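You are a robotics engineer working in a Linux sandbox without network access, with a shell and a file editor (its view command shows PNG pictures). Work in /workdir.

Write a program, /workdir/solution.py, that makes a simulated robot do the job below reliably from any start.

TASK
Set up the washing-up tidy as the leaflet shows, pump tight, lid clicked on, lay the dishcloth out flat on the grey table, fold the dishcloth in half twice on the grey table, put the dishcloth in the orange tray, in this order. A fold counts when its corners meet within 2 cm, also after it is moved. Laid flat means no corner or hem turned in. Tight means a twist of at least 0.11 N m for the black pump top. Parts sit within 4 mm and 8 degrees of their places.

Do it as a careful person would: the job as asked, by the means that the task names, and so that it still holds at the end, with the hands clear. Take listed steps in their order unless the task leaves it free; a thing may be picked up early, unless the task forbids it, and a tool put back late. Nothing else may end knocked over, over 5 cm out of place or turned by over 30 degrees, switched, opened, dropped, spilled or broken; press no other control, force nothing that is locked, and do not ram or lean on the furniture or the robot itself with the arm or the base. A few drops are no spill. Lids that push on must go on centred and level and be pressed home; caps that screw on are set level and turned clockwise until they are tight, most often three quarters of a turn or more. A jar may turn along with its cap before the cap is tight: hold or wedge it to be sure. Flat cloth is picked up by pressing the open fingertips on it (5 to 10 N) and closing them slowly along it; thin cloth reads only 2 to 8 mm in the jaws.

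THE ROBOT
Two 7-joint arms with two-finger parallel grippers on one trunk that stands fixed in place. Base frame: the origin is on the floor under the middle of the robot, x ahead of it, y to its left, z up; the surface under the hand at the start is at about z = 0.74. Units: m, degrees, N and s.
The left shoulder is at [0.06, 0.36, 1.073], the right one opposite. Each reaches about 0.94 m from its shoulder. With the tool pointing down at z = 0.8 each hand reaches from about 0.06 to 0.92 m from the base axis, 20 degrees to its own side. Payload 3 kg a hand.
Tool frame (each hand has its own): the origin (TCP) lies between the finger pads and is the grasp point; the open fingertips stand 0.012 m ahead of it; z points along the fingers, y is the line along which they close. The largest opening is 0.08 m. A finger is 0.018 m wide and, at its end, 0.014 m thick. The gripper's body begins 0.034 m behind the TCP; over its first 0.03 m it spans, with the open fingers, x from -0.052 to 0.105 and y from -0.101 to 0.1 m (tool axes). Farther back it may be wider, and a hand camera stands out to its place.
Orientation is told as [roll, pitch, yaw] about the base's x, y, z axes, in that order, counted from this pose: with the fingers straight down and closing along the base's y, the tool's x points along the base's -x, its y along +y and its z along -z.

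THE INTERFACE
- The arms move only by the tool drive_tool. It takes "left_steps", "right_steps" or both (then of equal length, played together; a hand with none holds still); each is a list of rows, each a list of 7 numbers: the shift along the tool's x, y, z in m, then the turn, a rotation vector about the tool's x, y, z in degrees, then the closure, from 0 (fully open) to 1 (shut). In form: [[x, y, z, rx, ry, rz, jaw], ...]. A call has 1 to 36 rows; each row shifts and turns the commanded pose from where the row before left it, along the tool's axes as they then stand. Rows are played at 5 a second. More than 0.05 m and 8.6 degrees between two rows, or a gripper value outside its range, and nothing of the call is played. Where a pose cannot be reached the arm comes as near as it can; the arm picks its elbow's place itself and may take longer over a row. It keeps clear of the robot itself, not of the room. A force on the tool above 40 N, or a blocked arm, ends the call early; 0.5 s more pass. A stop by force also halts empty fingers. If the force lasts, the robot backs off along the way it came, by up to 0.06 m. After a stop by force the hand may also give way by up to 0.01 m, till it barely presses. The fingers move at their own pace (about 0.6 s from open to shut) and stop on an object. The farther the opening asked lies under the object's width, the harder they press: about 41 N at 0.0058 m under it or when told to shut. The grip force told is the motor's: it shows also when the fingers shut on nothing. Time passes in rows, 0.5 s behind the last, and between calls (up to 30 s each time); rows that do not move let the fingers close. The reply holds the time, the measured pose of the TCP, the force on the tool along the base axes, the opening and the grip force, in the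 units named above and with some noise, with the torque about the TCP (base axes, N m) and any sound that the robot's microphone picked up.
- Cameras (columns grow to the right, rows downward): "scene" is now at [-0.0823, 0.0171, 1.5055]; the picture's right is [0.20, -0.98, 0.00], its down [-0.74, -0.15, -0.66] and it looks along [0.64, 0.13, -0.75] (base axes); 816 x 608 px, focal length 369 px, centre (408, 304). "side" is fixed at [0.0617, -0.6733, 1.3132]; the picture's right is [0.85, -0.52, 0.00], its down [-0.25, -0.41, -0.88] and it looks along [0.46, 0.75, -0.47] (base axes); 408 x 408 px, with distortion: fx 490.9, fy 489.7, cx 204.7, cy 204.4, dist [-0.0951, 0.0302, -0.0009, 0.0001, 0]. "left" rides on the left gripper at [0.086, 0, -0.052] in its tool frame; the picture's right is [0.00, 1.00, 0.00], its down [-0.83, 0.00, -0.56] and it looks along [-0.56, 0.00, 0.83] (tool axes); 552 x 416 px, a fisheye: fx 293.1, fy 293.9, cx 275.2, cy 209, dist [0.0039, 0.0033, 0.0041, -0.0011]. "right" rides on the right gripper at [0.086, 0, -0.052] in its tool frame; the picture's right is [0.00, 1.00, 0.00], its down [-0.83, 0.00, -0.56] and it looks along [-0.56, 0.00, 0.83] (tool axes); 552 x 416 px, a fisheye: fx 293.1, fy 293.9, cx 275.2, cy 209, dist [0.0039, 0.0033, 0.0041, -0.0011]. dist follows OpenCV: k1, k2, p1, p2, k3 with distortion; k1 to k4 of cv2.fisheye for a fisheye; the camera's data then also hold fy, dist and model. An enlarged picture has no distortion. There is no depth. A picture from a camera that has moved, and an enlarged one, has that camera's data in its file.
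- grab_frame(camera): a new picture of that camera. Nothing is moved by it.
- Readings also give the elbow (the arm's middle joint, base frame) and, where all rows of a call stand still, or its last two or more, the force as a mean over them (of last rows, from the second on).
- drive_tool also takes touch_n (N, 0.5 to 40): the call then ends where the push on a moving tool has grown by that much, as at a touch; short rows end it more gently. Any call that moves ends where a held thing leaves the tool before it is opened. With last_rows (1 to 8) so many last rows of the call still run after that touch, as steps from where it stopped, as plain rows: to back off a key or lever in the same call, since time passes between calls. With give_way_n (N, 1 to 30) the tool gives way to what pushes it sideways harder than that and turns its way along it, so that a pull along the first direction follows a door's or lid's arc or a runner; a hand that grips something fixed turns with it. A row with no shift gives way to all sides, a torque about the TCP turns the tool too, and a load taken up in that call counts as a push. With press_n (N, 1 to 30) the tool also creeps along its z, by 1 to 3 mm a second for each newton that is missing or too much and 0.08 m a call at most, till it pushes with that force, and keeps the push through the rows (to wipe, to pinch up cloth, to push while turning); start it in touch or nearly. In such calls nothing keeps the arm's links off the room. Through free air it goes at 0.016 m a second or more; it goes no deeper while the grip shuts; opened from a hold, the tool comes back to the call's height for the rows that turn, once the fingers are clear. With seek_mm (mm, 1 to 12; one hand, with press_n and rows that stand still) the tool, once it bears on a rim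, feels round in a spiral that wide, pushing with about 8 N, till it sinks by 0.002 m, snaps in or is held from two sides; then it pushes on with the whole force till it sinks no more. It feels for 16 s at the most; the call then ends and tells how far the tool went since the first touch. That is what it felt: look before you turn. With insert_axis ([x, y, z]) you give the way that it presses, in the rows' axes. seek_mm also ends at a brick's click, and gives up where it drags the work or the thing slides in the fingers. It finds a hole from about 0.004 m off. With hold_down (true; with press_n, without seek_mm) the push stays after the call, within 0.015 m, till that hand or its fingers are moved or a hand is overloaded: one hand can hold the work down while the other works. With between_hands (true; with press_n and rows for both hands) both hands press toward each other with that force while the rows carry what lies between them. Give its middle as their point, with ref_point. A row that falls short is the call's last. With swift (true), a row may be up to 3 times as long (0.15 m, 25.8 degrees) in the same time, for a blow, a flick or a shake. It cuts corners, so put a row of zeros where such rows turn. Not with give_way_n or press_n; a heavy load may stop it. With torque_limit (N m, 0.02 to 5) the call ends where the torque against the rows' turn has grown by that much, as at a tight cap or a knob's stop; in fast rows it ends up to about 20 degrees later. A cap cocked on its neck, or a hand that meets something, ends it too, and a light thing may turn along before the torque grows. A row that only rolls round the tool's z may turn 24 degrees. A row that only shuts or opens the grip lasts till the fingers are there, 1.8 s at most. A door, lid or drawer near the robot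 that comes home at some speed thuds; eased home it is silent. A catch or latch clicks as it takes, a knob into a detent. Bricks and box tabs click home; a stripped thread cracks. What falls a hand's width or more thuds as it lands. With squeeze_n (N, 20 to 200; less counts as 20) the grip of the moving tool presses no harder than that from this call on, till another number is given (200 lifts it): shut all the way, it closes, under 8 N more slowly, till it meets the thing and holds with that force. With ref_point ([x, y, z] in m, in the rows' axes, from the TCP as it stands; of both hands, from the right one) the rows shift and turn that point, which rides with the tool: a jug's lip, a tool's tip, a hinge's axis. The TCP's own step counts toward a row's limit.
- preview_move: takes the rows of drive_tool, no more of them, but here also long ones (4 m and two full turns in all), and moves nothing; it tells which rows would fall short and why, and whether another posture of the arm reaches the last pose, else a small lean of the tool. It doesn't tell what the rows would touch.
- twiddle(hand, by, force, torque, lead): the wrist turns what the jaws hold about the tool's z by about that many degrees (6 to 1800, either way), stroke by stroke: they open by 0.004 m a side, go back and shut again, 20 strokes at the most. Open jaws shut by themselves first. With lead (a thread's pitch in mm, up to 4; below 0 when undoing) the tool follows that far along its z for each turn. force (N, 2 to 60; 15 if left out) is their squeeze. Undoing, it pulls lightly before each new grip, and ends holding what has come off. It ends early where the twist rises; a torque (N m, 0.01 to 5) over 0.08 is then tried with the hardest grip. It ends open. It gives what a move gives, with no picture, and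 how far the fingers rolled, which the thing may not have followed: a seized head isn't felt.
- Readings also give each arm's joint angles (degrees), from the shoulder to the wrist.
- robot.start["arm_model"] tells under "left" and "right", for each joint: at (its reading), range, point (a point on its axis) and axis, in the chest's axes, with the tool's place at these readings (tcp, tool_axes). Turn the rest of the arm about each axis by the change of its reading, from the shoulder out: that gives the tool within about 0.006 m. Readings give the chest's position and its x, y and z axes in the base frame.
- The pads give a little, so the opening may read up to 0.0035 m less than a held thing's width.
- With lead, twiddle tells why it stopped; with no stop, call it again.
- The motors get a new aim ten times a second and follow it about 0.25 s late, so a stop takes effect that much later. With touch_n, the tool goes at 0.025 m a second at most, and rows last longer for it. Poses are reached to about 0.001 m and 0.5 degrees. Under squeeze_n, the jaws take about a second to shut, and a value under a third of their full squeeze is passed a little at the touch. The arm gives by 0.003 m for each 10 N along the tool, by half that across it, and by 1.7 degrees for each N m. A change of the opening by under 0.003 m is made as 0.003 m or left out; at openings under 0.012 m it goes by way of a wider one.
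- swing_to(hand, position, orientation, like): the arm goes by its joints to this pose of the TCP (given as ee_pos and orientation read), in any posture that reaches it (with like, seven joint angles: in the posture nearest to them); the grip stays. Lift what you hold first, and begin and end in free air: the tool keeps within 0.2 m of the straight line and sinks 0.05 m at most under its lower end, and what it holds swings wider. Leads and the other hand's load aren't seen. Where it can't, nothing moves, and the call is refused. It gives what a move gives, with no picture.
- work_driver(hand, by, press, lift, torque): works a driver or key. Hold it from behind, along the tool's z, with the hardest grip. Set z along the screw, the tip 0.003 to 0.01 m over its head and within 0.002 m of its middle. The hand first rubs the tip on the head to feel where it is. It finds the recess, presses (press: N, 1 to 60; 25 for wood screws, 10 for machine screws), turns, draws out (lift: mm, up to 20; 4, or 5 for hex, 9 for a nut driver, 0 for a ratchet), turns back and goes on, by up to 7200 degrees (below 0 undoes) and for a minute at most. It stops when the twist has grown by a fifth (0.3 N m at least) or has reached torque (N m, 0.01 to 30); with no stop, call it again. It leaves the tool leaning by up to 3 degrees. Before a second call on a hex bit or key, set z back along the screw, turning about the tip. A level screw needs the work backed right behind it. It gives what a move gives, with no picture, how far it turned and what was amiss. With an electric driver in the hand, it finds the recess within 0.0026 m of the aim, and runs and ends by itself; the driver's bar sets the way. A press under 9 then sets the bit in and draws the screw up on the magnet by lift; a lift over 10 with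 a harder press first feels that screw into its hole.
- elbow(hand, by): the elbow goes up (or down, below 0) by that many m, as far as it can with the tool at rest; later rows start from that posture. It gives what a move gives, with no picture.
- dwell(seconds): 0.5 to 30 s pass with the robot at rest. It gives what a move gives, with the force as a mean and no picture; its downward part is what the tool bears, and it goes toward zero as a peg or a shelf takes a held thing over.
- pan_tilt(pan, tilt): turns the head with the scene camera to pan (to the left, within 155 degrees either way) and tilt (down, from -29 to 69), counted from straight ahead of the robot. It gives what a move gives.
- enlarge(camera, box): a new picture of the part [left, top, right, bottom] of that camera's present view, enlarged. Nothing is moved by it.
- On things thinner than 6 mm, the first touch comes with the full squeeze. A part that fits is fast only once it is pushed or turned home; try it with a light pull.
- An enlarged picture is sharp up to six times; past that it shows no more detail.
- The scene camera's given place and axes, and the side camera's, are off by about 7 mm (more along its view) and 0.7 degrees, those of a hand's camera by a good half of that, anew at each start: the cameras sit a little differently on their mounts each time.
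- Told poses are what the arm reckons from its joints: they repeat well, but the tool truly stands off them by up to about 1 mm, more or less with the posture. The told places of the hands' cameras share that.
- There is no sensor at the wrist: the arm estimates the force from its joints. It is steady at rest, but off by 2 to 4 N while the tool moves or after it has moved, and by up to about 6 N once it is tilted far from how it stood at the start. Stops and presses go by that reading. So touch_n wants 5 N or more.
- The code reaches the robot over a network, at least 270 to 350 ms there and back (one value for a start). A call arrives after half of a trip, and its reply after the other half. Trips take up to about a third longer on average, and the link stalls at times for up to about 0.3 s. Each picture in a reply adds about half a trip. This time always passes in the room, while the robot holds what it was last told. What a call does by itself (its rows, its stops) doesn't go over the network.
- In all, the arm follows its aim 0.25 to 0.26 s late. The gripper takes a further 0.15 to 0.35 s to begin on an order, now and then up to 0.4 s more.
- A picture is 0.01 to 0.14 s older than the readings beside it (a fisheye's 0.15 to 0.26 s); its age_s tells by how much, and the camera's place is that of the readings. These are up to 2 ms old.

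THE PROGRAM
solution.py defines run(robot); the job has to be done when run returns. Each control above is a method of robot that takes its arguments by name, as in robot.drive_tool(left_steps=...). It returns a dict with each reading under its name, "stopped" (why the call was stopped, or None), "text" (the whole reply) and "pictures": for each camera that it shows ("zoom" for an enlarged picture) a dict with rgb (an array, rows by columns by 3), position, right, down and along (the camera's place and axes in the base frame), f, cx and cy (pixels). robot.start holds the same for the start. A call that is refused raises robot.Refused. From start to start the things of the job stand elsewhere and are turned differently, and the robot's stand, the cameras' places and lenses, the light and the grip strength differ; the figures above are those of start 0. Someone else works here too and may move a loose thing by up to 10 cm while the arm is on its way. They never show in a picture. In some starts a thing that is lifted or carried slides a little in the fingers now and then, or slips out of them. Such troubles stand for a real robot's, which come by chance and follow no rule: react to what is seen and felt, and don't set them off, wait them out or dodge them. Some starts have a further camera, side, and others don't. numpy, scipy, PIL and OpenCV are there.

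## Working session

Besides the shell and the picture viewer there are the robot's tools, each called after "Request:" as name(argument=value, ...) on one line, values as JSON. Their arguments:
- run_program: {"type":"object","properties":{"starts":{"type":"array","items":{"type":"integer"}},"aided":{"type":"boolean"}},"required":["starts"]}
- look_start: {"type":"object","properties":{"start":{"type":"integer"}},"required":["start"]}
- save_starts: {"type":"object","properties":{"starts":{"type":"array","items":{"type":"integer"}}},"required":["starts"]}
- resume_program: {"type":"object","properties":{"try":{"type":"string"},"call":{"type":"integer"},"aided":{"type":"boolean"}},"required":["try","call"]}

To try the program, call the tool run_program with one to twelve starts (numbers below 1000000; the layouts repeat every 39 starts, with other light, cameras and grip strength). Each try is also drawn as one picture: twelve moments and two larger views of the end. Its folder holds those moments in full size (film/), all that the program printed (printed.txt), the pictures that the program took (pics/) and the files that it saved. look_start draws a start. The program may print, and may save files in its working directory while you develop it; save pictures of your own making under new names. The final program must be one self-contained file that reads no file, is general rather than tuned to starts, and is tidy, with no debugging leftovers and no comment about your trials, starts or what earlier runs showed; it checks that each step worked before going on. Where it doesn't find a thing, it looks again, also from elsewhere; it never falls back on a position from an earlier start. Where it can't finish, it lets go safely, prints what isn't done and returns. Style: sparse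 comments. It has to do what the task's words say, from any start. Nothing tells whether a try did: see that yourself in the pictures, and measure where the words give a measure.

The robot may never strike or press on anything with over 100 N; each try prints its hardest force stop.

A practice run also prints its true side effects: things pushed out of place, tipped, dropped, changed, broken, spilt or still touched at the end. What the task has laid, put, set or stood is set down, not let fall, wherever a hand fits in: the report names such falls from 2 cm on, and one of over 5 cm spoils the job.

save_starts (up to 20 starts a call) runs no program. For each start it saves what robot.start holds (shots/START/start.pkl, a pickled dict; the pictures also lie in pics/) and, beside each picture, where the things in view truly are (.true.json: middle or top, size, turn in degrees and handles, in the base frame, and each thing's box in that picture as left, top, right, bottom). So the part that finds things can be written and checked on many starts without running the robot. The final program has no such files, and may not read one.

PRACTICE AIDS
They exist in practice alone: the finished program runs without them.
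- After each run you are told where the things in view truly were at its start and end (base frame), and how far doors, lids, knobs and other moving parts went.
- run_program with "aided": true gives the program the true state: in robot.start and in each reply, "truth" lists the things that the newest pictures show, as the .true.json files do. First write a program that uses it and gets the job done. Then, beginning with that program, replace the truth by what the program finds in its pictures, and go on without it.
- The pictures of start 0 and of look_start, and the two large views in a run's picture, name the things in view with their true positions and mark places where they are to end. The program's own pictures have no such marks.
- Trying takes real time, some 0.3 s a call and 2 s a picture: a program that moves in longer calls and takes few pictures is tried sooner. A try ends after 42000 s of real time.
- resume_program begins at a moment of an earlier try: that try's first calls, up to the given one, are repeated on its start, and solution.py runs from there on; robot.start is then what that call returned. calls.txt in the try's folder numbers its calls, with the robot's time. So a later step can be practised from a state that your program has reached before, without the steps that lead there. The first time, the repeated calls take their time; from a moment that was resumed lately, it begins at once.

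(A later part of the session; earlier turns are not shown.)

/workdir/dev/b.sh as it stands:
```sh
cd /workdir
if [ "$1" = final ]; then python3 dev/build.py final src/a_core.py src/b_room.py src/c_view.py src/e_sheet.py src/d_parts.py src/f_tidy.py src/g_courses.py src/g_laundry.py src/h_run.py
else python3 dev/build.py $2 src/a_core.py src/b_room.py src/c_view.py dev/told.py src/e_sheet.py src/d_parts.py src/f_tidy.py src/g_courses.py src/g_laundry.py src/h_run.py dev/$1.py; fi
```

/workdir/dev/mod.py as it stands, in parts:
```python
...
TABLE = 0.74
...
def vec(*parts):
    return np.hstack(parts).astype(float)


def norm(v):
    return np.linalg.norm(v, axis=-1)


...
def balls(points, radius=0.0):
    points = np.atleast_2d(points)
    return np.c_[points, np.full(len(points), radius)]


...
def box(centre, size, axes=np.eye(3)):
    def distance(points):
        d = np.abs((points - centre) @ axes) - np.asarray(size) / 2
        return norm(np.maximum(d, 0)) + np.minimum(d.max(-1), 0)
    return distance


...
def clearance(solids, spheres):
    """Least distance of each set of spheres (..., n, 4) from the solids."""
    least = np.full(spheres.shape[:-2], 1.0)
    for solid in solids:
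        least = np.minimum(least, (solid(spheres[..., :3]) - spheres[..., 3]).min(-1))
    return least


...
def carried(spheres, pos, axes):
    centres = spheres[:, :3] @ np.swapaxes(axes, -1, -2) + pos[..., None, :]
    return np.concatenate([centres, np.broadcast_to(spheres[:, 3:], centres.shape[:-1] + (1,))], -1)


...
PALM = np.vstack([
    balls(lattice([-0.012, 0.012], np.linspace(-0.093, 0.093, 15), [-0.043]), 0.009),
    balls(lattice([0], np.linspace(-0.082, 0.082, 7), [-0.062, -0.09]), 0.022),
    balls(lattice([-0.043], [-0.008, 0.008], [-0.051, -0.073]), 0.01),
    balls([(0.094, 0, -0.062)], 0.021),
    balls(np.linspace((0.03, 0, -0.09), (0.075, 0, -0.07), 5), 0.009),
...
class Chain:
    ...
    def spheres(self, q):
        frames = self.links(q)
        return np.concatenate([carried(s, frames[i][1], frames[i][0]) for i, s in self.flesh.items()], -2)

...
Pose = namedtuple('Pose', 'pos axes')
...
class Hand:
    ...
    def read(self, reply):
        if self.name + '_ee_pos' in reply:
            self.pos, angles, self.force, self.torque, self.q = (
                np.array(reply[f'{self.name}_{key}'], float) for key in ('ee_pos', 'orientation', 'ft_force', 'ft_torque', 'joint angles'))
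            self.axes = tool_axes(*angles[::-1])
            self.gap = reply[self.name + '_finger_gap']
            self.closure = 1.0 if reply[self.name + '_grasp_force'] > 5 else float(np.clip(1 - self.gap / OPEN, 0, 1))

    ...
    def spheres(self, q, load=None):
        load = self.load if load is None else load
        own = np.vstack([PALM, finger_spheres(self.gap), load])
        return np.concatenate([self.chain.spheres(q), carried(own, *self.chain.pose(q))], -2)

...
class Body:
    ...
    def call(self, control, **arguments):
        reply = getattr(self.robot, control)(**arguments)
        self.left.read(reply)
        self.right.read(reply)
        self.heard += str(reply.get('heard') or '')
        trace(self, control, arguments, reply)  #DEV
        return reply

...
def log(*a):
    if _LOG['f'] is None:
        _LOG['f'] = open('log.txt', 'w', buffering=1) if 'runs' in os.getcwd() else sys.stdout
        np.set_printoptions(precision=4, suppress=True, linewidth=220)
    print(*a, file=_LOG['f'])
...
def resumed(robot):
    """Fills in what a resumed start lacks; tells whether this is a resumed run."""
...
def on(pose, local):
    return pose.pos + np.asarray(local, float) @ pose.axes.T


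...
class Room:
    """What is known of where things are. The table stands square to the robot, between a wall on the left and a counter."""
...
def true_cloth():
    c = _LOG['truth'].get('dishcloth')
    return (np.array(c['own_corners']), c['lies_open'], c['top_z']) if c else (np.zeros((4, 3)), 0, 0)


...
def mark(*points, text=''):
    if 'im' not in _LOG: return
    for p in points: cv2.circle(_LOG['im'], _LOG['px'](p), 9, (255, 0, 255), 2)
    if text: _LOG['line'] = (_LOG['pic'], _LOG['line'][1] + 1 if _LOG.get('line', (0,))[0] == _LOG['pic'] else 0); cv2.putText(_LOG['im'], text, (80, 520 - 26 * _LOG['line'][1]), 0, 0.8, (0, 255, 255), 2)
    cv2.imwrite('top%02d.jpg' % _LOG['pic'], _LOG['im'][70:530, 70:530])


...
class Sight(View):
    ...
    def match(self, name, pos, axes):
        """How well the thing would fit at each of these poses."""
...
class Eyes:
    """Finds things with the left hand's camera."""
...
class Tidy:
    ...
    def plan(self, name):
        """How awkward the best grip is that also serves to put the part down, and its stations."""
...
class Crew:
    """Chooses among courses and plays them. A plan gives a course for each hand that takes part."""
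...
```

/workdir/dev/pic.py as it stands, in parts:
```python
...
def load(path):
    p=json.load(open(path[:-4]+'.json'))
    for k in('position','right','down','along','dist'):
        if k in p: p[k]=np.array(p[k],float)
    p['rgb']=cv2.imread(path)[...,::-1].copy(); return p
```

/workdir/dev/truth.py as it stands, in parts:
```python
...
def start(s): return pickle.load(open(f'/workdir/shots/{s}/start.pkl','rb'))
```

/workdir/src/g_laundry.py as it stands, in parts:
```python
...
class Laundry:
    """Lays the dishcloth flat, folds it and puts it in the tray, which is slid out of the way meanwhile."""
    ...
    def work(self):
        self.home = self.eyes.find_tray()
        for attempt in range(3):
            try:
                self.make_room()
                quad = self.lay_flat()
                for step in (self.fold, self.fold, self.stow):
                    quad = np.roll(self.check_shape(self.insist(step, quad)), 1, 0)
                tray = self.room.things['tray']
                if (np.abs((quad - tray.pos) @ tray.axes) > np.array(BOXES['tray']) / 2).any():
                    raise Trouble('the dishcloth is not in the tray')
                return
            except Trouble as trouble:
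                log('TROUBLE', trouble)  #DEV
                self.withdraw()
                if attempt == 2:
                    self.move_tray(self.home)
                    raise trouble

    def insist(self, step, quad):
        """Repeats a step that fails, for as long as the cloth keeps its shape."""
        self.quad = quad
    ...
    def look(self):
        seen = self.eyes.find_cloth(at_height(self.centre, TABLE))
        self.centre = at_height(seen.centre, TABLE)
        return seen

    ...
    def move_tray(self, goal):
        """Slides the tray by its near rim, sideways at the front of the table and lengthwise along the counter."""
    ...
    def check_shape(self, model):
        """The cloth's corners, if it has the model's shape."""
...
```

```bash
cd /workdir; cat > dev/fp.py <<'E'
"""fp.py RUN start...: pictures of the looks from the first fold on."""
import sys,re,cv2,numpy as np
rows=[]
for n in sys.argv[2:]:
    d='/workdir/runs/%s_start%s/'%(sys.argv[1],n); L=open(d+'log.txt').read().split('\n')
    i=next(i for i,l in enumerate(L) if l.startswith('FOLD'))
    C=[l for l in L[i:] if l.startswith('CLOTH')][:6]; ims=[]
    for l in C:
        k=int(l.split()[1]); im=cv2.imread(d+'top%02d.jpg'%k)[50:410,50:410]; cv2.putText(im,'%s %d'%(n,k),(5,20),0,0.6,(0,255,255),2); ims.append(cv2.resize(im,(320,320)))
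        print(n,re.sub(' +',' ',re.sub(r'share.*top','top',l))[6:])
    rows.append(np.hstack(ims+[0*ims[0]]*(6-len(ims))))
cv2.imwrite('/tmp/a.png',np.vstack(rows))
E
python3 dev/fp.py 035 1054 1063 1055 1064
```

```text
1054 10 top 21 (609 113 6) (605 -159 1) (273 -159 -4) (281 119 0) | 272 332 278 328 max 432 
1054 11 top 15 (609 113 6) (605 -160 1) (606 -154 5) (596 122 2) | 273 7 276 16 max 282 
1054 12 top 14 (284 68 4) (552 44 1) (547 45 5) (270 50 -3) | 269 6 277 24 max 282 
1054 13 top 25 (534 50 1) (545 37 1) (539 38 3) (551 33 7) | 17 6 14 25 max 25 
1054 14 top 25 (272 -16 0) (275 1 -1) (278 -5 3) (274 7 7) | 17 8 13 24 max 24 
1054 15 top 32 (484 -87 5) (500 -71 5) (497 -76 7) (503 -69 12) | 23 6 10 27 max 27 
1063 9 top 10 (605 130 2) (608 -143 1) (273 -147 -3) (277 128 -8) | 273 335 275 328 max 432 
1063 10 top 14 (606 130 2) (609 -143 1) (604 -142 3) (593 132 7) | 273 5 274 14 max 276 
1063 11 top 14 (276 78 0) (550 68 1) (548 62 3) (273 65 8) | 274 7 275 16 max 277 
1063 12 top 23 (545 60 5) (548 68 1) (546 62 3) (555 42 10) | 9 7 23 21 max 28 
1063 13 top 24 (270 43 3) (263 41 -6) (268 43 1) (276 61 8) | 12 9 21 20 max 28 
1063 14 top 26 (477 -73 16) (482 -74 5) (479 -69 16) (494 -60 18) | 12 12 18 21 max 23 
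1055 10 top 12 (599 118 10) (605 -155 1) (271 -161 -2) (271 112 -8) | 273 334 273 329 max 431 
1055 11 top 14 (607 119 2) (604 -156 1) (605 -156 3) (605 116 6) | 275 2 272 5 max 275 
1055 12 top 14 (272 59 -8) (545 56 1) (544 57 3) (273 58 0) | 273 2 271 8 max 273 
1055 13 top 19 (541 58 8) (543 57 1) (542 58 3) (543 53 4) | 7 2 5 7 max 7 
1055 14 top 18 (264 -64 5) (264 -61 -6) (263 -63 0) (267 -60 2) | 11 6 5 6 max 11 
1055 15 top 21 (547 -88 14) (562 -98 5) (550 -85 8) (552 -85 10) | 20 18 3 7 max 20 
1064 10 top 6 (606 117 2) (608 -156 1) (274 -161 -2) (273 115 -6) | 273 334 276 333 max 433 
1064 11 top 10 (607 119 1) (607 -157 1) (606 -158 5) (605 119 3) | 276 4 277 3 max 277 
1064 12 top 9 (270 61 -3) (546 59 1) (547 58 5) (270 60 -2) | 276 4 277 1 max 277 
1064 13 top 16 (544 62 6) (548 59 1) (549 58 4) (548 57 6) | 7 3 2 6 max 7 
1064 14 top 17 (265 7 2) (265 12 -5) (264 13 0) (265 13 1) | 9 5 1 6 max 9 
1064 15 top 21 (423 -153 10) (438 -159 5) (429 -147 9) (427 -146 10) | 17 16 2 8 max 18 
```

View /tmp/a.png

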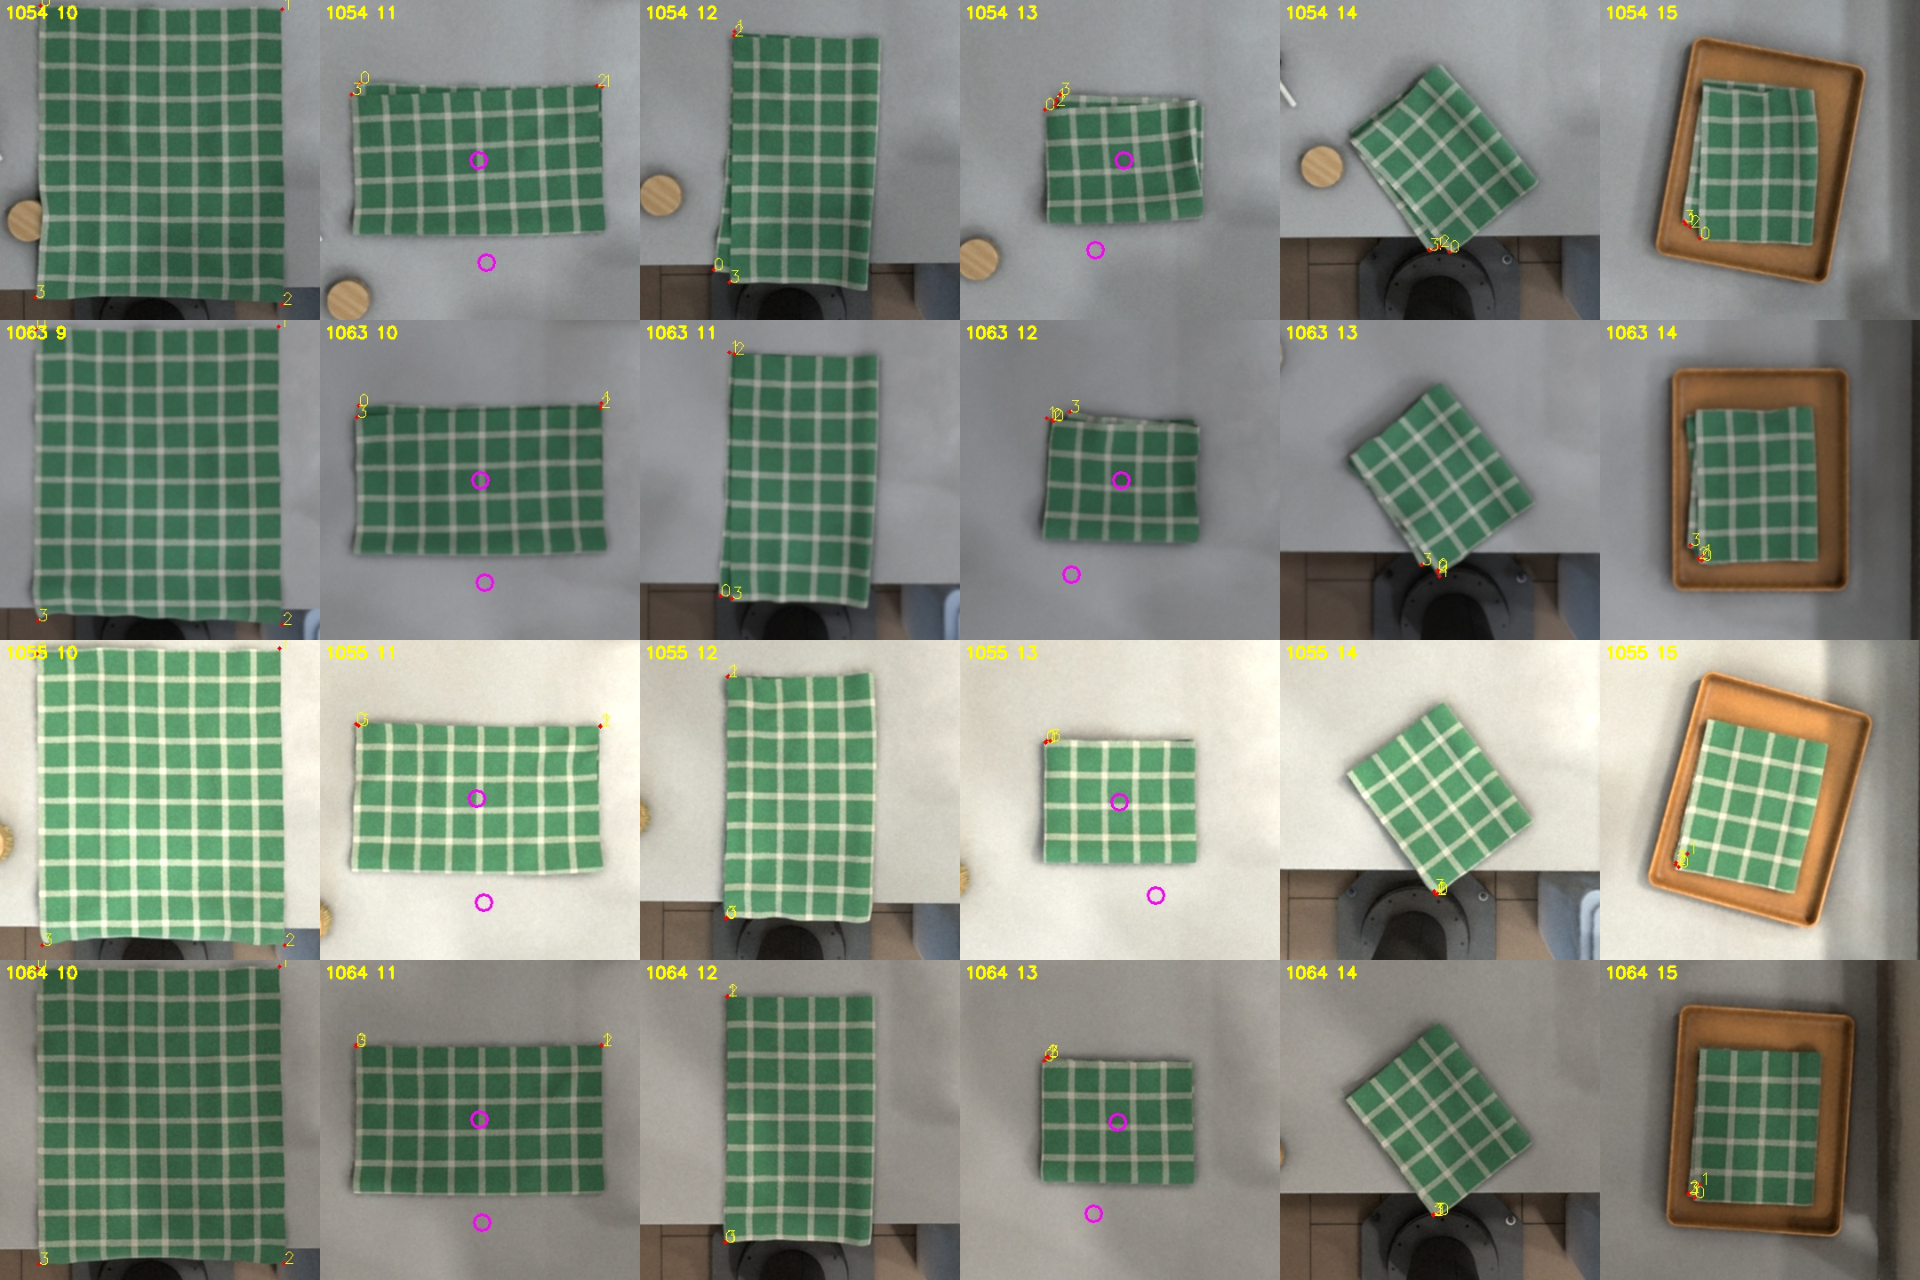

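```bash
cd /workdir; ls dev/r_*; for f in $(grep -l resumed dev/r_*.py | tail -2); do echo "== $f"; cat $f | head -40; done; awk '/^STOW/{f=1} f' runs/035_start1055/log.txt | cut -c1-200 | tail -24; cat dev/ks.py
```

```text
dev/r_asm.py
dev/r_cloth.py
dev/r_lie.py
dev/r_mix.py
  #185 t511.8 drive[20]  R[0.5091,-0.147,0.8604] o[0.0,0.0,-104.7] F[-0.2,0.0,1.0] T[0.12,-0.24,0.08] g0.0300  
  #186 t514.4 swing  R[0.4534,-0.2837,1.0104] o[-4.0,24.3,-52.2] F[-1.8,1.1,0.6] T[-0.1,-0.19,0.14] g0.0300  
  #187 t516.9 swing  R[0.3996,-0.4801,1.1] o[0.0,0.0,-0.2] F[0.0,1.3,-0.3] T[-0.2,0.07,0.04] g0.0300  
  #188 t520.3 swing  L[0.5622,-0.115,1.1555] o[-0.1,2.1,-44.9] F[0.5,1.2,-1.2] T[-0.01,-0.02,0.02] g0.0217  
  #189 t-1.0 enlar {'camera': 'left', 'box': [110, 0, 440, 295]}   {'1.20 times; it has an f, cx and cy of its own': ''}
   SEEN tray fit 1.24 at [ 0.6229 -0.179   0.74  ] yaw 75 err [-0.1  1. ] true yaw -105 tilt 0 foot 0.740
   PLAN right 3.2 -50.961134587750905
  #190 t524.4 drive[1]  R[0.4004,-0.4798,1.1001] o[0.0,0.0,-0.1] F[-0.9,-0.2,1.1] T[0.07,-0.19,0.13] g0.0780  
  #191 t527.8 swing  L[0.3998,0.3602,1.1003] o[0.0,-0.1,-0.2] F[0.3,-0.7,-0.7] T[0.35,0.03,0.02] g0.0217  
  #192 t530.7 swing  R[0.2784,-0.0614,0.867] o[-35.2,0.1,90.1] F[-0.5,0.8,1.4] T[-0.18,-0.19,0.03] g0.0780  
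  #193 t532.3 drive[4]  R[0.2782,-0.062,0.7971] o[-35.2,0.0,90.1] F[-1.2,1.0,1.6] T[-0.13,-0.27,0.13] g0.0780  
  #194 t534.9 drive[8] {'touch_n': 10} R[0.2783,-0.0614,0.7553] o[-35.1,0.0,90.1] F[-1.3,1.2,3.0] T[-0.15,-0.21,0.03] g0.0780  
  #195 t539.1 drive[17]  R[0.2844,-0.0618,0.7645] o[-34.9,0.0,90.0] F[1.3,0.9,4.0] T[-0.14,-0.09,-0.01] g0.0046  
   HELD [0.0046]
  #196 t547.1 drive[36]  R[0.6378,-0.1915,0.8788] o[-34.7,-0.1,38.9] F[-0.9,-1.3,0.1] T[0.25,-0.11,0.23] g0.0044  
  #197 t552.5 drive[22]  R[0.5436,-0.0752,0.8593] o[-35.0,0.2,38.9] F[-2.0,0.2,-0.2] T[-0.02,-0.34,0.23] g0.0264  
  #198 t555.6 swing  R[0.4,-0.4801,1.1] o[0.2,-0.1,0.0] F[-1.0,0.4,2.0] T[0.02,-0.11,0.21] g0.0264  
  #199 t559.6 swing  L[0.571,-0.2093,1.1302] o[-0.2,22.1,-150.1] F[3.6,0.8,0.2] T[0.1,0.24,-0.11] g0.0217  
  #200 t-1.0 enlar {'camera': 'left', 'box': [110, 0, 440, 295]}   {'1.20 times; it has an f, cx and cy of its own': ''}
CLOTH 15 share 0.26 open 0.26 top 21 (547  -88 14) (562  -98  5) (550  -85  8) (552  -85 10) | 20 18 3 7 max 20 
   SHAPE sides [136. 169. 137. 171.] errors [-3.  0. -1. -1.] moved [[-9.0, 7.0], [-5.0, 9.0], [-4.0, 11.0], [-9.0, 11.0]] fill 1.02
DONE laying out, folding and stowing the dishcloth
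DONE setting up the tidy
  #201 t564.1 swing  L[0.3995,0.3601,1.0998] o[0.1,-0.2,-0.2] F[0.8,-0.6,-0.9] T[0.25,0.05,-0.08] g0.0217  
"""Kept sights."""
import sys; sys.path.insert(0,'/workdir/dev')
import pickle, glob, numpy as np, cv2, mod
from mod import *
def kept(d):
    out=[]
    with open(d+'/sights.pkl','rb') as f:
        while True:
            try: out.append(pickle.load(f))
            except EOFError: break
    m=out[-1]['mount']
    for k in out: k['mount']=m; k['dir']=d
    return out
def sight(k):
    p=dict(k['picture']); p['rgb']=cv2.imdecode(p['rgb'],1)
    return Sight(p,k['holder'],k['mount'],k['grey'])
def crop(s,p,half=60,size=240):
    u,v=s.project(p); M=np.float32([[size/2/half,0,size/2-u*size/2/half],[0,size/2/half,size/2-v*size/2/half]])
    return cv2.warpAffine(np.clip(s.rgb[...,::-1]*1.2,0,255).astype(np.uint8),M,(size,size),flags=cv2.INTER_CUBIC), (lambda q:(s.project(q)@M[:,:2].T+M[:,2]))
def tile(ims,cols,out):
    ims=ims+[np.zeros_like(ims[0])]*(-len(ims)%cols)
    cv2.imwrite(out,np.vstack([np.hstack(ims[i:i+cols]) for i in range(0,len(ims),cols)]))
DIRS=sorted(glob.glob('/workdir/runs/032_start*'))
```

```bash
cd /workdir; sed -n '189,193p' runs/035_start1055/calls.txt | cut -c1-120; python3 - <<'E'
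def sub(f, a, b):
    s=open(f).read(); assert s.count(a)==1,(f,a,s.count(a)); open(f,'w').write(s.replace(a,b))
sub('src/g_laundry.py','''        self.move_tray(self.home)
        tray, sides = ''','''        self.move_tray(self.home)
        return self.lay_in(quad)

    def lay_in(self, quad):
        tray, sides = ''')
E
cat > dev/r_res.py <<'E'
def restore(robot, src, n):
    resumed(robot)
    K = []
    with open('/workdir/runs/%s/sights.pkl' % src, 'rb') as f:
        with suppress(EOFError):
            while True: K.append(pickle.load(f))
    K = [k for k in K if k['n'] <= n]
    body, room = Body(robot), Room()
    eyes = Eyes(body, room); k = K[-1]
    eyes.mount, eyes.grey, room.things, (room.front, room.wall), room.fitted = k['mount'], k['grey'], {a: Pose(*b) for a, b in k['things'].items()}, k['edges'], k['fitted']
    return body, room, eyes
SHOTS = []
def peek(body, hand, text):
    r = body.call('grab_frame', camera='scene'); C = true_cloth()[0]
    im = np.asarray(body.call('grab_frame', camera=hand.name)['pictures'][hand.name]['rgb'], np.uint8)[150:400, 130:420, ::-1].copy()
    cv2.putText(im, text, (5, 20), 0, 0.6, (0, 255, 255), 2); SHOTS.append(im)
    ims = SHOTS + [0 * im] * (-len(SHOTS) % 6); cv2.imwrite('/tmp/peek.png', np.vstack([np.hstack(ims[i:i + 6]) for i in range(0, len(ims), 6)]))
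    print(text, 'gap %.1f' % (1000 * hand.gap), ' '.join('(%.0f %.0f %.0f)' % tuple(1000 * c) for c in (C - hand.pos) @ hand.axes), 'z', np.round(1000 * (C[:, 2] - TABLE)), 'max %.0f' % (1000 * norm(C[:, None] - C).max()))
_perform = Crew.perform
def perform(self, plan, first, last=None, **options):
    hand = next(iter(plan)); last = last or len(plan[hand].steps); stopped = False
    cuts = [first] + [c for c in CUTS if first < c < last] + [last]
    for a, b in zip(cuts, cuts[1:]):
        stopped = stopped or _perform(self, plan, a, b, **options)
        if b in CUTS: peek(self.body, hand, str(b))
    return stopped
Crew.perform = perform
def run(robot):
    src, n, CUTS[:] = open('/workdir/dev/res.txt').read().split()[0], int(open('/workdir/dev/res.txt').read().split()[1]), map(int, open('/workdir/dev/res.txt').read().split()[2:])
    body, room, eyes = restore(robot, src, n)
    body.call('grab_frame', camera='scene'); C = true_cloth()[0]
    room.cloth = balls(C.mean(0) + (0.1, 0, 0), 0.02)
    w = Laundry(body, room, eyes); w.home = room.things['tray']
    quad = w.look().quad(); quad = np.roll(quad, -quad[:, 0].argmin(), 0); quad[0, 0] = min(quad[0, 0], room.front - 0.008 - w.overhang)
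    w.check_shape(w.lay_in(quad))
    C = true_cloth()[0]; print('end', np.round(1000 * (C - C.mean(0))).tolist(), 'max %.0f' % (1000 * norm(C[:, None] - C).max()))
CUTS = []
E
echo "035_start1055 191 2 3 4 5 6 8 9 12 16 17 18 19 20" > dev/res.txt; sh dev/b.sh r_res
```

```text
189 520.6 s enlarge
190 524.4 s drive_tool
191 527.8 s swing_to
192 530.7 s swing_to
193 532.3 s drive_tool
```

Request:
resume_program(try="035_start1055", call=189, aided=true)

```text
start 1055: the program ran to its end; ended at 583 s after 49 calls; force stops 0; side effects: none; picture: runs/036_start1055/film.png
truly, at the start (base frame, m): tidy base middle [0.664, 0.339, 0.751], turned -96.0 degrees; brown soap bottle middle [0.444, 0.458, 0.789], turned 160.0 degrees; brush dish middle [0.369, 0.359, 0.754], turned -142.0 degrees; steel tin middle [0.556, 0.473, 0.777], turned -24.0 degrees; round pot brush middle [0.386, 0.166, 0.772], turned -106.0 degrees; black pump top middle [0.487, 0.263, 0.754], turned -42.0 degrees; wooden tin lid middle [0.338, 0.253, 0.748], turned -122.0 degrees; dishcloth middle [0.565, 0.037, 0.757], its own corners [[0.536, 0.033, 0.741], [0.512, -0.031, 0.762], [0.579, -0.066, 0.741], [0.676, 0.149, 0.741]], 35% lying open; grey table top [0.648, 0.09, 0.74], turned -90.0 degrees; tray top [0.625, -0.177, 0.744], turned -104.0 degrees; orange tray middle [0.625, -0.177, 0.751], turned -104.0 degrees; pump block middle [0.536, 0.373, 0.768], turned -77.0 degrees
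truly, at the end (base frame, m): tidy base middle [0.664, 0.339, 0.751], turned -96.0 degrees; brown soap bottle middle [0.444, 0.458, 0.789], turned 160.0 degrees; brush dish middle [0.369, 0.359, 0.754], turned -142.0 degrees; steel tin middle [0.556, 0.473, 0.777], turned -24.0 degrees; round pot brush middle [0.386, 0.166, 0.772], turned -106.0 degrees; black pump top middle [0.487, 0.263, 0.754], turned -42.0 degrees; wooden tin lid middle [0.338, 0.253, 0.748], turned -122.0 degrees; dishcloth middle [0.617, -0.164, 0.748], its own corners [[0.548, -0.086, 0.754], [0.554, -0.082, 0.745], [0.552, -0.082, 0.748], [0.554, -0.083, 0.75]], 26% lying open; grey table top [0.648, 0.09, 0.74], turned -90.0 degrees; tray top [0.623, -0.18, 0.744], turned -105.0 degrees; orange tray middle [0.623, -0.18, 0.751], turned -105.0 degrees; drip stand insert middle [0.774, -0.635, 0.937], turned -90.0 degrees; drip stand middle [0.779, -0.635, 0.926], turned -90.0 degrees
2 gap 78.0 (2 18 2) (-1 24 11) (1 22 5) (-2 17 6) z [ 5. -6.  0.  2.] max 11
3 gap 78.0 (2 35 -25) (-1 41 -16) (1 39 -21) (-2 34 -21) z [ 5. -6.  0.  2.] max 11
4 gap 78.0 (2 41 -16) (-1 43 -13) (1 43 -14) (-2 41 -13) z [11.  8.  9.  9.] max 5
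5 gap 78.0 (3 37 -19) (-1 40 -13) (2 38 -15) (-2 38 -14) z [28. 22. 24. 24.] max 7
6 gap 60.0 (4 25 -18) (-1 29 -11) (2 27 -14) (-1 26 -14) z [41. 33. 37. 37.] max 9
8 gap 4.6 (4 -2 -21) (-1 2 -11) (2 0 -15) (-1 -0 -15) z [42. 32. 36. 37.] max 12
9 gap 4.4 (4 -1 -21) (-1 2 -12) (2 1 -15) (-1 -0 -15) z [122. 113. 116. 117.] max 10
12 gap 4.4 (5 -2 -20) (-1 1 -11) (3 1 -14) (-0 -1 -15) z [269. 260. 263. 264.] max 11
16 gap 4.4 (4 -2 -20) (-2 1 -11) (2 -0 -14) (-1 -1 -14) z [57. 48. 51. 52.] max 12
17 gap 14.4 (7 0 -17) (-1 5 -10) (2 5 -13) (0 3 -13) z [54. 45. 48. 49.] max 12
18 gap 26.4 (7 9 -15) (-1 12 -8) (2 10 -10) (1 9 -10) z [49. 41. 44. 45.] max 12
19 gap 26.4 (6 13 41) (-2 17 49) (0 16 46) (-1 14 45) z [14.  5.  8. 10.] max 12
20 gap 26.4 (5 50 94) (-2 54 102) (-1 54 98) (-2 51 98) z [14.  5.  8. 10.] max 12
end [[-4.0, -3.0, 5.0], [2.0, 1.0, -4.0], [0.0, 1.0, -1.0], [2.0, 0.0, 1.0]] max 12
```

```bash
cd /workdir; echo "035_start1055 191 8 12 20" > dev/res.txt; awk '/^STOW/{f=1} f' runs/035_start1055/log.txt | grep "offer\|CLOTH"; grep "drive\[" runs/036_start1055/log.txt | cut -c1-120 | sed -n '2,6p'
```

```text
   offer off [280.5] y 125 true - seen [[-2.0, -2.0, 3.0]]
CLOTH 14 share 0.26 open 0.26 top 18 (264  -64  5) (264  -61 -6) (263  -63  0) (267  -60  2) | 11 6 5 6 max 11 
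   offer off [-1.7] y 3 true - seen [[2.0, -1.0, 0.0]]
CLOTH 15 share 0.26 open 0.26 top 21 (547  -88 14) (562  -98  5) (550  -85  8) (552  -85 10) | 20 18 3 7 max 20 
  #7 t533.8 drive[4]  R[0.277,-0.0618,0.7975] o[-35.0,-0.1,90.0] F[-1.6,1.3,0.9] T[-0.16,-0.27,0.17] g0.0780  
  #8 t536.4 drive[5] {'touch_n': 10} R[0.2775,-0.0621,0.7568] o[-35.0,0.0,90.0] F[-1.1,0.6,1.7] T[-0.08,-0.18,0.22] g0.0
  #11 t539.3 drive[3] {'touch_n': 10} R[0.3069,-0.0623,0.7446] o[-34.9,0.0,90.0] F[-1.2,0.4,1.4] T[-0.15,-0.3,0.17] g0.0
  #14 t541.8 drive[4]  R[0.3065,-0.0625,0.7618] o[-35.0,0.0,90.0] F[-0.4,0.6,-1.1] T[-0.06,-0.44,0.12] g0.0780  
  #17 t544.2 drive[3]  R[0.3101,-0.0621,0.7738] o[-34.9,-0.1,90.0] F[-1.3,0.9,0.1] T[-0.07,-0.31,-0.04] g0.0780  
```

Request:
resume_program(try="035_start1055", call=189, aided=true)

```text
start 1055: the program ran to its end; ended at 565 s after 20 calls; force stops 0; side effects: none; picture: runs/037_start1055/film.png
truly, at the start (base frame, m): tidy base middle [0.664, 0.339, 0.751], turned -96.0 degrees; brown soap bottle middle [0.444, 0.458, 0.789], turned 160.0 degrees; brush dish middle [0.369, 0.359, 0.754], turned -142.0 degrees; steel tin middle [0.556, 0.473, 0.777], turned -24.0 degrees; round pot brush middle [0.386, 0.166, 0.772], turned -106.0 degrees; black pump top middle [0.487, 0.263, 0.754], turned -42.0 degrees; wooden tin lid middle [0.338, 0.253, 0.748], turned -122.0 degrees; dishcloth middle [0.565, 0.037, 0.757], its own corners [[0.536, 0.033, 0.741], [0.512, -0.031, 0.762], [0.579, -0.066, 0.741], [0.676, 0.149, 0.741]], 35% lying open; grey table top [0.648, 0.09, 0.74], turned -90.0 degrees; tray top [0.625, -0.177, 0.744], turned -104.0 degrees; orange tray middle [0.625, -0.177, 0.751], turned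 -104.0 degrees; pump block middle [0.536, 0.373, 0.768], turned -77.0 degrees
truly, at the end (base frame, m): tidy base middle [0.664, 0.339, 0.751], turned -96.0 degrees; brown soap bottle middle [0.444, 0.458, 0.789], turned 160.0 degrees; brush dish middle [0.369, 0.359, 0.754], turned -142.0 degrees; steel tin middle [0.556, 0.473, 0.777], turned -24.0 degrees; round pot brush middle [0.386, 0.166, 0.772], turned -106.0 degrees; black pump top middle [0.487, 0.263, 0.754], turned -42.0 degrees; wooden tin lid middle [0.338, 0.253, 0.748], turned -122.0 degrees; dishcloth middle [0.616, -0.164, 0.748], its own corners [[0.548, -0.087, 0.756], [0.564, -0.096, 0.745], [0.553, -0.083, 0.752], [0.554, -0.083, 0.753]], 26% lying open; grey table top [0.648, 0.09, 0.74], turned -90.0 degrees; tray top [0.623, -0.18, 0.744], turned -105.0 degrees; orange tray middle [0.623, -0.18, 0.751], turned -105.0 degrees; drip stand insert middle [0.774, -0.635, 0.937], turned -90.0 degrees; drip stand middle [0.779, -0.635, 0.926], turned -90.0 degrees
8 gap 5.9 (5 -0 -22) (-1 2 4) (3 3 -15) (-0 2 -18) z [43. 20. 35. 38.] max 27
12 gap 5.8 (7 -1 -21) (-2 2 4) (3 3 -15) (0 2 -18) z [271. 246. 264. 267.] max 27
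20 gap 25.8 (6 48 93) (-1 40 112) (-0 50 96) (-1 49 96) z [16.  5. 12. 13.] max 21
end [[-7.0, 0.0, 4.0], [9.0, -9.0, -7.0], [-2.0, 4.0, 0.0], [-1.0, 4.0, 1.0]] max 21
```

```bash
cd /workdir; cat > dev/short.py <<'E'
"""short.py RUN...: calls whose rows fell short."""
import pickle,glob,sys,re,collections
for d in sorted(glob.glob('/workdir/runs/*_start*')):
    if d.split('/')[3][:3] not in sys.argv[1:]: continue
    R=[]
    with open(d+'/rec.pkl','rb') as f:
        while True:
            try: R.append(pickle.load(f))
            except EOFError: break
    phase={}; cur=''
    for l in open(d+'/log.txt'):
        m=re.match(r'(FOLD|STOW|TURN|SPREAD|SLIDE|SMOOTH|SWIVEL|PLAN \w+|DRAG)',l)
        if m: cur=m.group(1) if m.group(1)!='SLIDE' else cur.split('/')[0]+'/S'
        if l.startswith('CLOTH'): cur=cur.split('/')[0]
        m=re.match(r'  #(\d+)',l)
        if m: phase[int(m.group(1))]=cur
    for n,(c,a,r) in enumerate(R,1):
        t=r.get('text','')
        m=re.search(r'[^\n]*(short|not reach|near as)[^\n]*',t)
        if m: print(d.split('/')[3],n,phase.get(n),m.group(0)[:230])
E
python3 - <<'E'
import pickle
R=[]
with open('/workdir/runs/035_start1055/rec.pkl','rb') as f:
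    while True:
        try: R.append(pickle.load(f))
        except EOFError: break
print(R[193][2]['text'][:900]); print([ (k,v) for k,v in R[193][2].items() if k not in('text','truth') and not k.startswith(('left','right'))])
E
```

```text
t: 534.9
left_ee_pos: [0.4001, 0.36, 1.1005]
left_orientation: [0.1, -0.1, -0.3]
left_ft_force: [1.8, 1.2, 0.5]
left_ft_torque: [-0.03, 0.14, -0.01]
left_finger_gap: 0.0217
left_grasp_force: 0.0
left_joint angles: [0.3, -39.2, -0.2, 150.5, -0.2, 68.6, -0.1]
left_elbow: [-0.0762, 0.3609, 1.37]
right_ee_pos: [0.2783, -0.0614, 0.7553]
right_orientation: [-35.1, 0.0, 90.1]
right_ft_force: [-1.3, 1.2, 3.0]
right_ft_torque: [-0.15, -0.21, 0.03]
right_finger_gap: 0.078
right_grasp_force: 0.0
right_joint angles: [57.0, 20.2, 1.6, 151.4, -109.7, 32.0, 75.7]
right_elbow: [0.16, -0.2029, 1.341]
right hand out of reach, approached as far as the arm can: row 5 (row 5: the arm would meet the robot's body; short by 0.01 m and 0.0 degrees)
right joints allow a turn about the tool's z of: [40.0, -290.0]
chest position: [-0.0001, -0.0, 1.0729]
chest axes: [[1.0, 0.0, 0.0], [0.0, 1.0, 0.0], [0.0, 0.0, 1.0]
[('stopped', None), ('t', 534.9), ('chest position', [-0.0001, -0.0, 1.0729]), ('chest axes', [[1.0, 0.0, 0.0], [0.0, 1.0, 0.0], [0.0, 0.0, 1.0]]), ('head pan, tilt', [4.6, 52.2])]
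```

```bash
cd /workdir; python3 dev/short.py 029 030 031 035 | sed -E 's/hand out of reach, approached as far as the arm can: //; s/_start/:/' | cut -c1-170 | awk '{k=$1" "$3; if(c[k]++<2) print}' | head -50; python3 dev/short.py 032 033 034 | wc -l
```

```text
029:54 111 TURN right row 5 (row 5: the arm would meet the robot's body; short by 0.004 m and 0.0 degrees)
029:54 207 FOLD right row 5 (row 5: the arm would meet the robot's body; short by 0.005 m and 0.0 degrees)
030:88 165 STOW right row 5 (row 5: the arm would meet the robot's body; short by 0.01 m and 0.0 degrees)
030:93 223 STOW right row 5 (row 5: the arm would meet the robot's body; short by 0.009 m and 0.0 degrees)
031:118 406 STOW right row 5 (row 5: the arm would meet the robot's body; short by 0.01 m and 0.0 degrees)
031:119 504 STOW right row 5 (row 5: the arm would meet the robot's body; short by 0.01 m and 0.0 degrees)
035:1055 194 STOW right row 5 (row 5: the arm would meet the robot's body; short by 0.01 m and 0.0 degrees)
035:1063 141 FOLD right row 5 (row 5: the arm would meet the robot's body; short by 0.004 m and 0.0 degrees)
035:1063 179 STOW right row 5 (row 5: the arm would meet the robot's body; short by 0.01 m and 0.0 degrees)
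035:1064 178 STOW right row 5 (row 5: the arm would meet the robot's body; short by 0.01 m and 0.0 degrees)
0
```

```bash
cd /workdir/dev; cat > sh1.py <<'E'
from mod import *
import pickle,glob,re
class R: start=pickle.load(open('/workdir/shots/0/start.pkl','rb'))
body=Body(R); bench=box(vec(-0.03,0,TABLE/2),(0.36,1.1,TABLE))
out=[]
for d in sorted(glob.glob('/workdir/runs/0[23][0-9]_start*')):
    if d.split('/')[3][:3] not in ('029','030','031','035'): continue
    with open(d+'/rec.pkl','rb') as f:
        while True:
            try: c,a,r=pickle.load(f)
            except EOFError: break
            if c!='drive_tool': continue
            sh='meet the robot' in r['text']
            for h in (body.left,body.right):
                if h.name+'_steps' not in a: continue
                if sh:
                    h.read(r); S=carried(PALM,h.pos,h.axes); k=(bench(S[:,:3])-S[:,3]).argmin()
                    print(d.split('/')[3],h.name,h.pos,r[h.name+'_orientation'],'palm %.4f'%clearance([bench],S),S[k].round(3),'arm %.3f'%clearance([bench],h.chain.spheres(h.q)))
                elif a.get('touch_n')==10:
                    h.read(r); rows=np.array(a[h.name+'_steps']); p=h.pos-rows[5:,:3].sum(0)@h.axes.T
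                    out.append((round(float(clearance([bench],carried(PALM,p,h.axes))),4),h.name,p.round(3).tolist(),r[h.name+'_orientation']))
for o in sorted(out)[:14]: print(o)
E
python3 sh1.py
```

```text
029_start54 left [0.2874 0.0843 0.7448] [35.5, 7.2, -84.7] palm 0.0138 [0.169 0.07  0.77  0.022] arm 0.084
029_start54 right [ 0.2835 -0.1364  0.7493] [-35.2, 7.6, 84.7] palm 0.0117 [ 0.181 -0.126  0.753  0.022] arm 0.087
029_start54 left [0.2859 0.046  0.7449] [34.9, 0.0, -89.9] palm 0.0123 [0.183 0.046 0.749 0.022] arm 0.084
029_start54 right [ 0.2821 -0.0834  0.7502] [-35.1, -0.1, 89.9] palm 0.0104 [ 0.179 -0.083  0.754  0.022] arm 0.088
030_start88 right [0.2772 0.0422 0.7568] [-35.0, 0.1, 90.2] palm 0.0100 [0.174 0.042 0.761 0.022] arm 0.092
030_start93 right [0.2786 0.0054 0.7545] [-34.8, 0.0, 89.8] palm 0.0099 [0.176 0.006 0.759 0.022] arm 0.091
031_start118 right [0.277  0.0261 0.7559] [-35.0, 0.0, 90.0] palm 0.0092 [0.174 0.026 0.76  0.022] arm 0.091
031_start119 right [ 0.2771 -0.0629  0.7553] [-35.0, 0.1, 89.9] palm 0.0089 [ 0.174 -0.063  0.759  0.022] arm 0.091
035_start1055 right [ 0.2783 -0.0614  0.7553] [-35.1, 0.0, 90.1] palm 0.0098 [ 0.176 -0.062  0.759  0.022] arm 0.091
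035_start1063 left [0.2876 0.0596 0.7452] [35.1, -0.1, -89.8] palm 0.0139 [0.185 0.059 0.749 0.022] arm 0.086
035_start1063 right [ 0.2846 -0.0696  0.7494] [-35.2, 0.0, 90.1] palm 0.0123 [ 0.182 -0.07   0.753  0.022] arm 0.088
035_start1063 right [0.2761 0.0433 0.7583] [-35.0, 0.0, 89.8] palm 0.0101 [0.173 0.044 0.762 0.022] arm 0.094
035_start1064 right [0.2767 0.0088 0.7567] [-34.9, -0.1, 90.1] palm 0.0096 [0.174 0.009 0.761 0.022] arm 0.092
(0.0104, 'right', [0.278, -0.003, 0.748], [-30.1, 0.2, 89.9])
(0.0109, 'left', [0.259, 0.1, 0.752], [20.2, 8.5, -86.8])
(0.0109, 'right', [0.255, 0.035, 0.751], [-20.1, 0.2, 90.0])
(0.0109, 'right', [0.284, -0.085, 0.747], [-35.0, 0.1, 89.8])
(0.0118, 'right', [0.262, -0.122, 0.752], [-20.3, 8.5, 86.6])
(0.012, 'right', [0.285, -0.071, 0.747], [-34.9, 0.3, 90.0])
(0.0121, 'right', [0.285, -0.137, 0.748], [-35.0, -0.1, 89.9])
(0.0121, 'right', [0.286, -0.087, 0.745], [-34.9, -0.2, 90.1])
(0.0124, 'right', [0.286, -0.087, 0.746], [-34.8, 0.0, 90.0])
(0.0127, 'left', [0.286, 0.046, 0.745], [34.9, 0.0, -90.0])
(0.0129, 'left', [0.261, 0.062, 0.752], [20.0, -0.1, -89.9])
(0.013, 'right', [0.261, -0.068, 0.752], [-20.1, -0.1, 90.1])
(0.013, 'right', [0.286, -0.135, 0.745], [-35.3, 7.3, 84.8])
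(0.0131, 'left', [0.262, 0.083, 0.751], [19.9, -0.1, -89.8])
```

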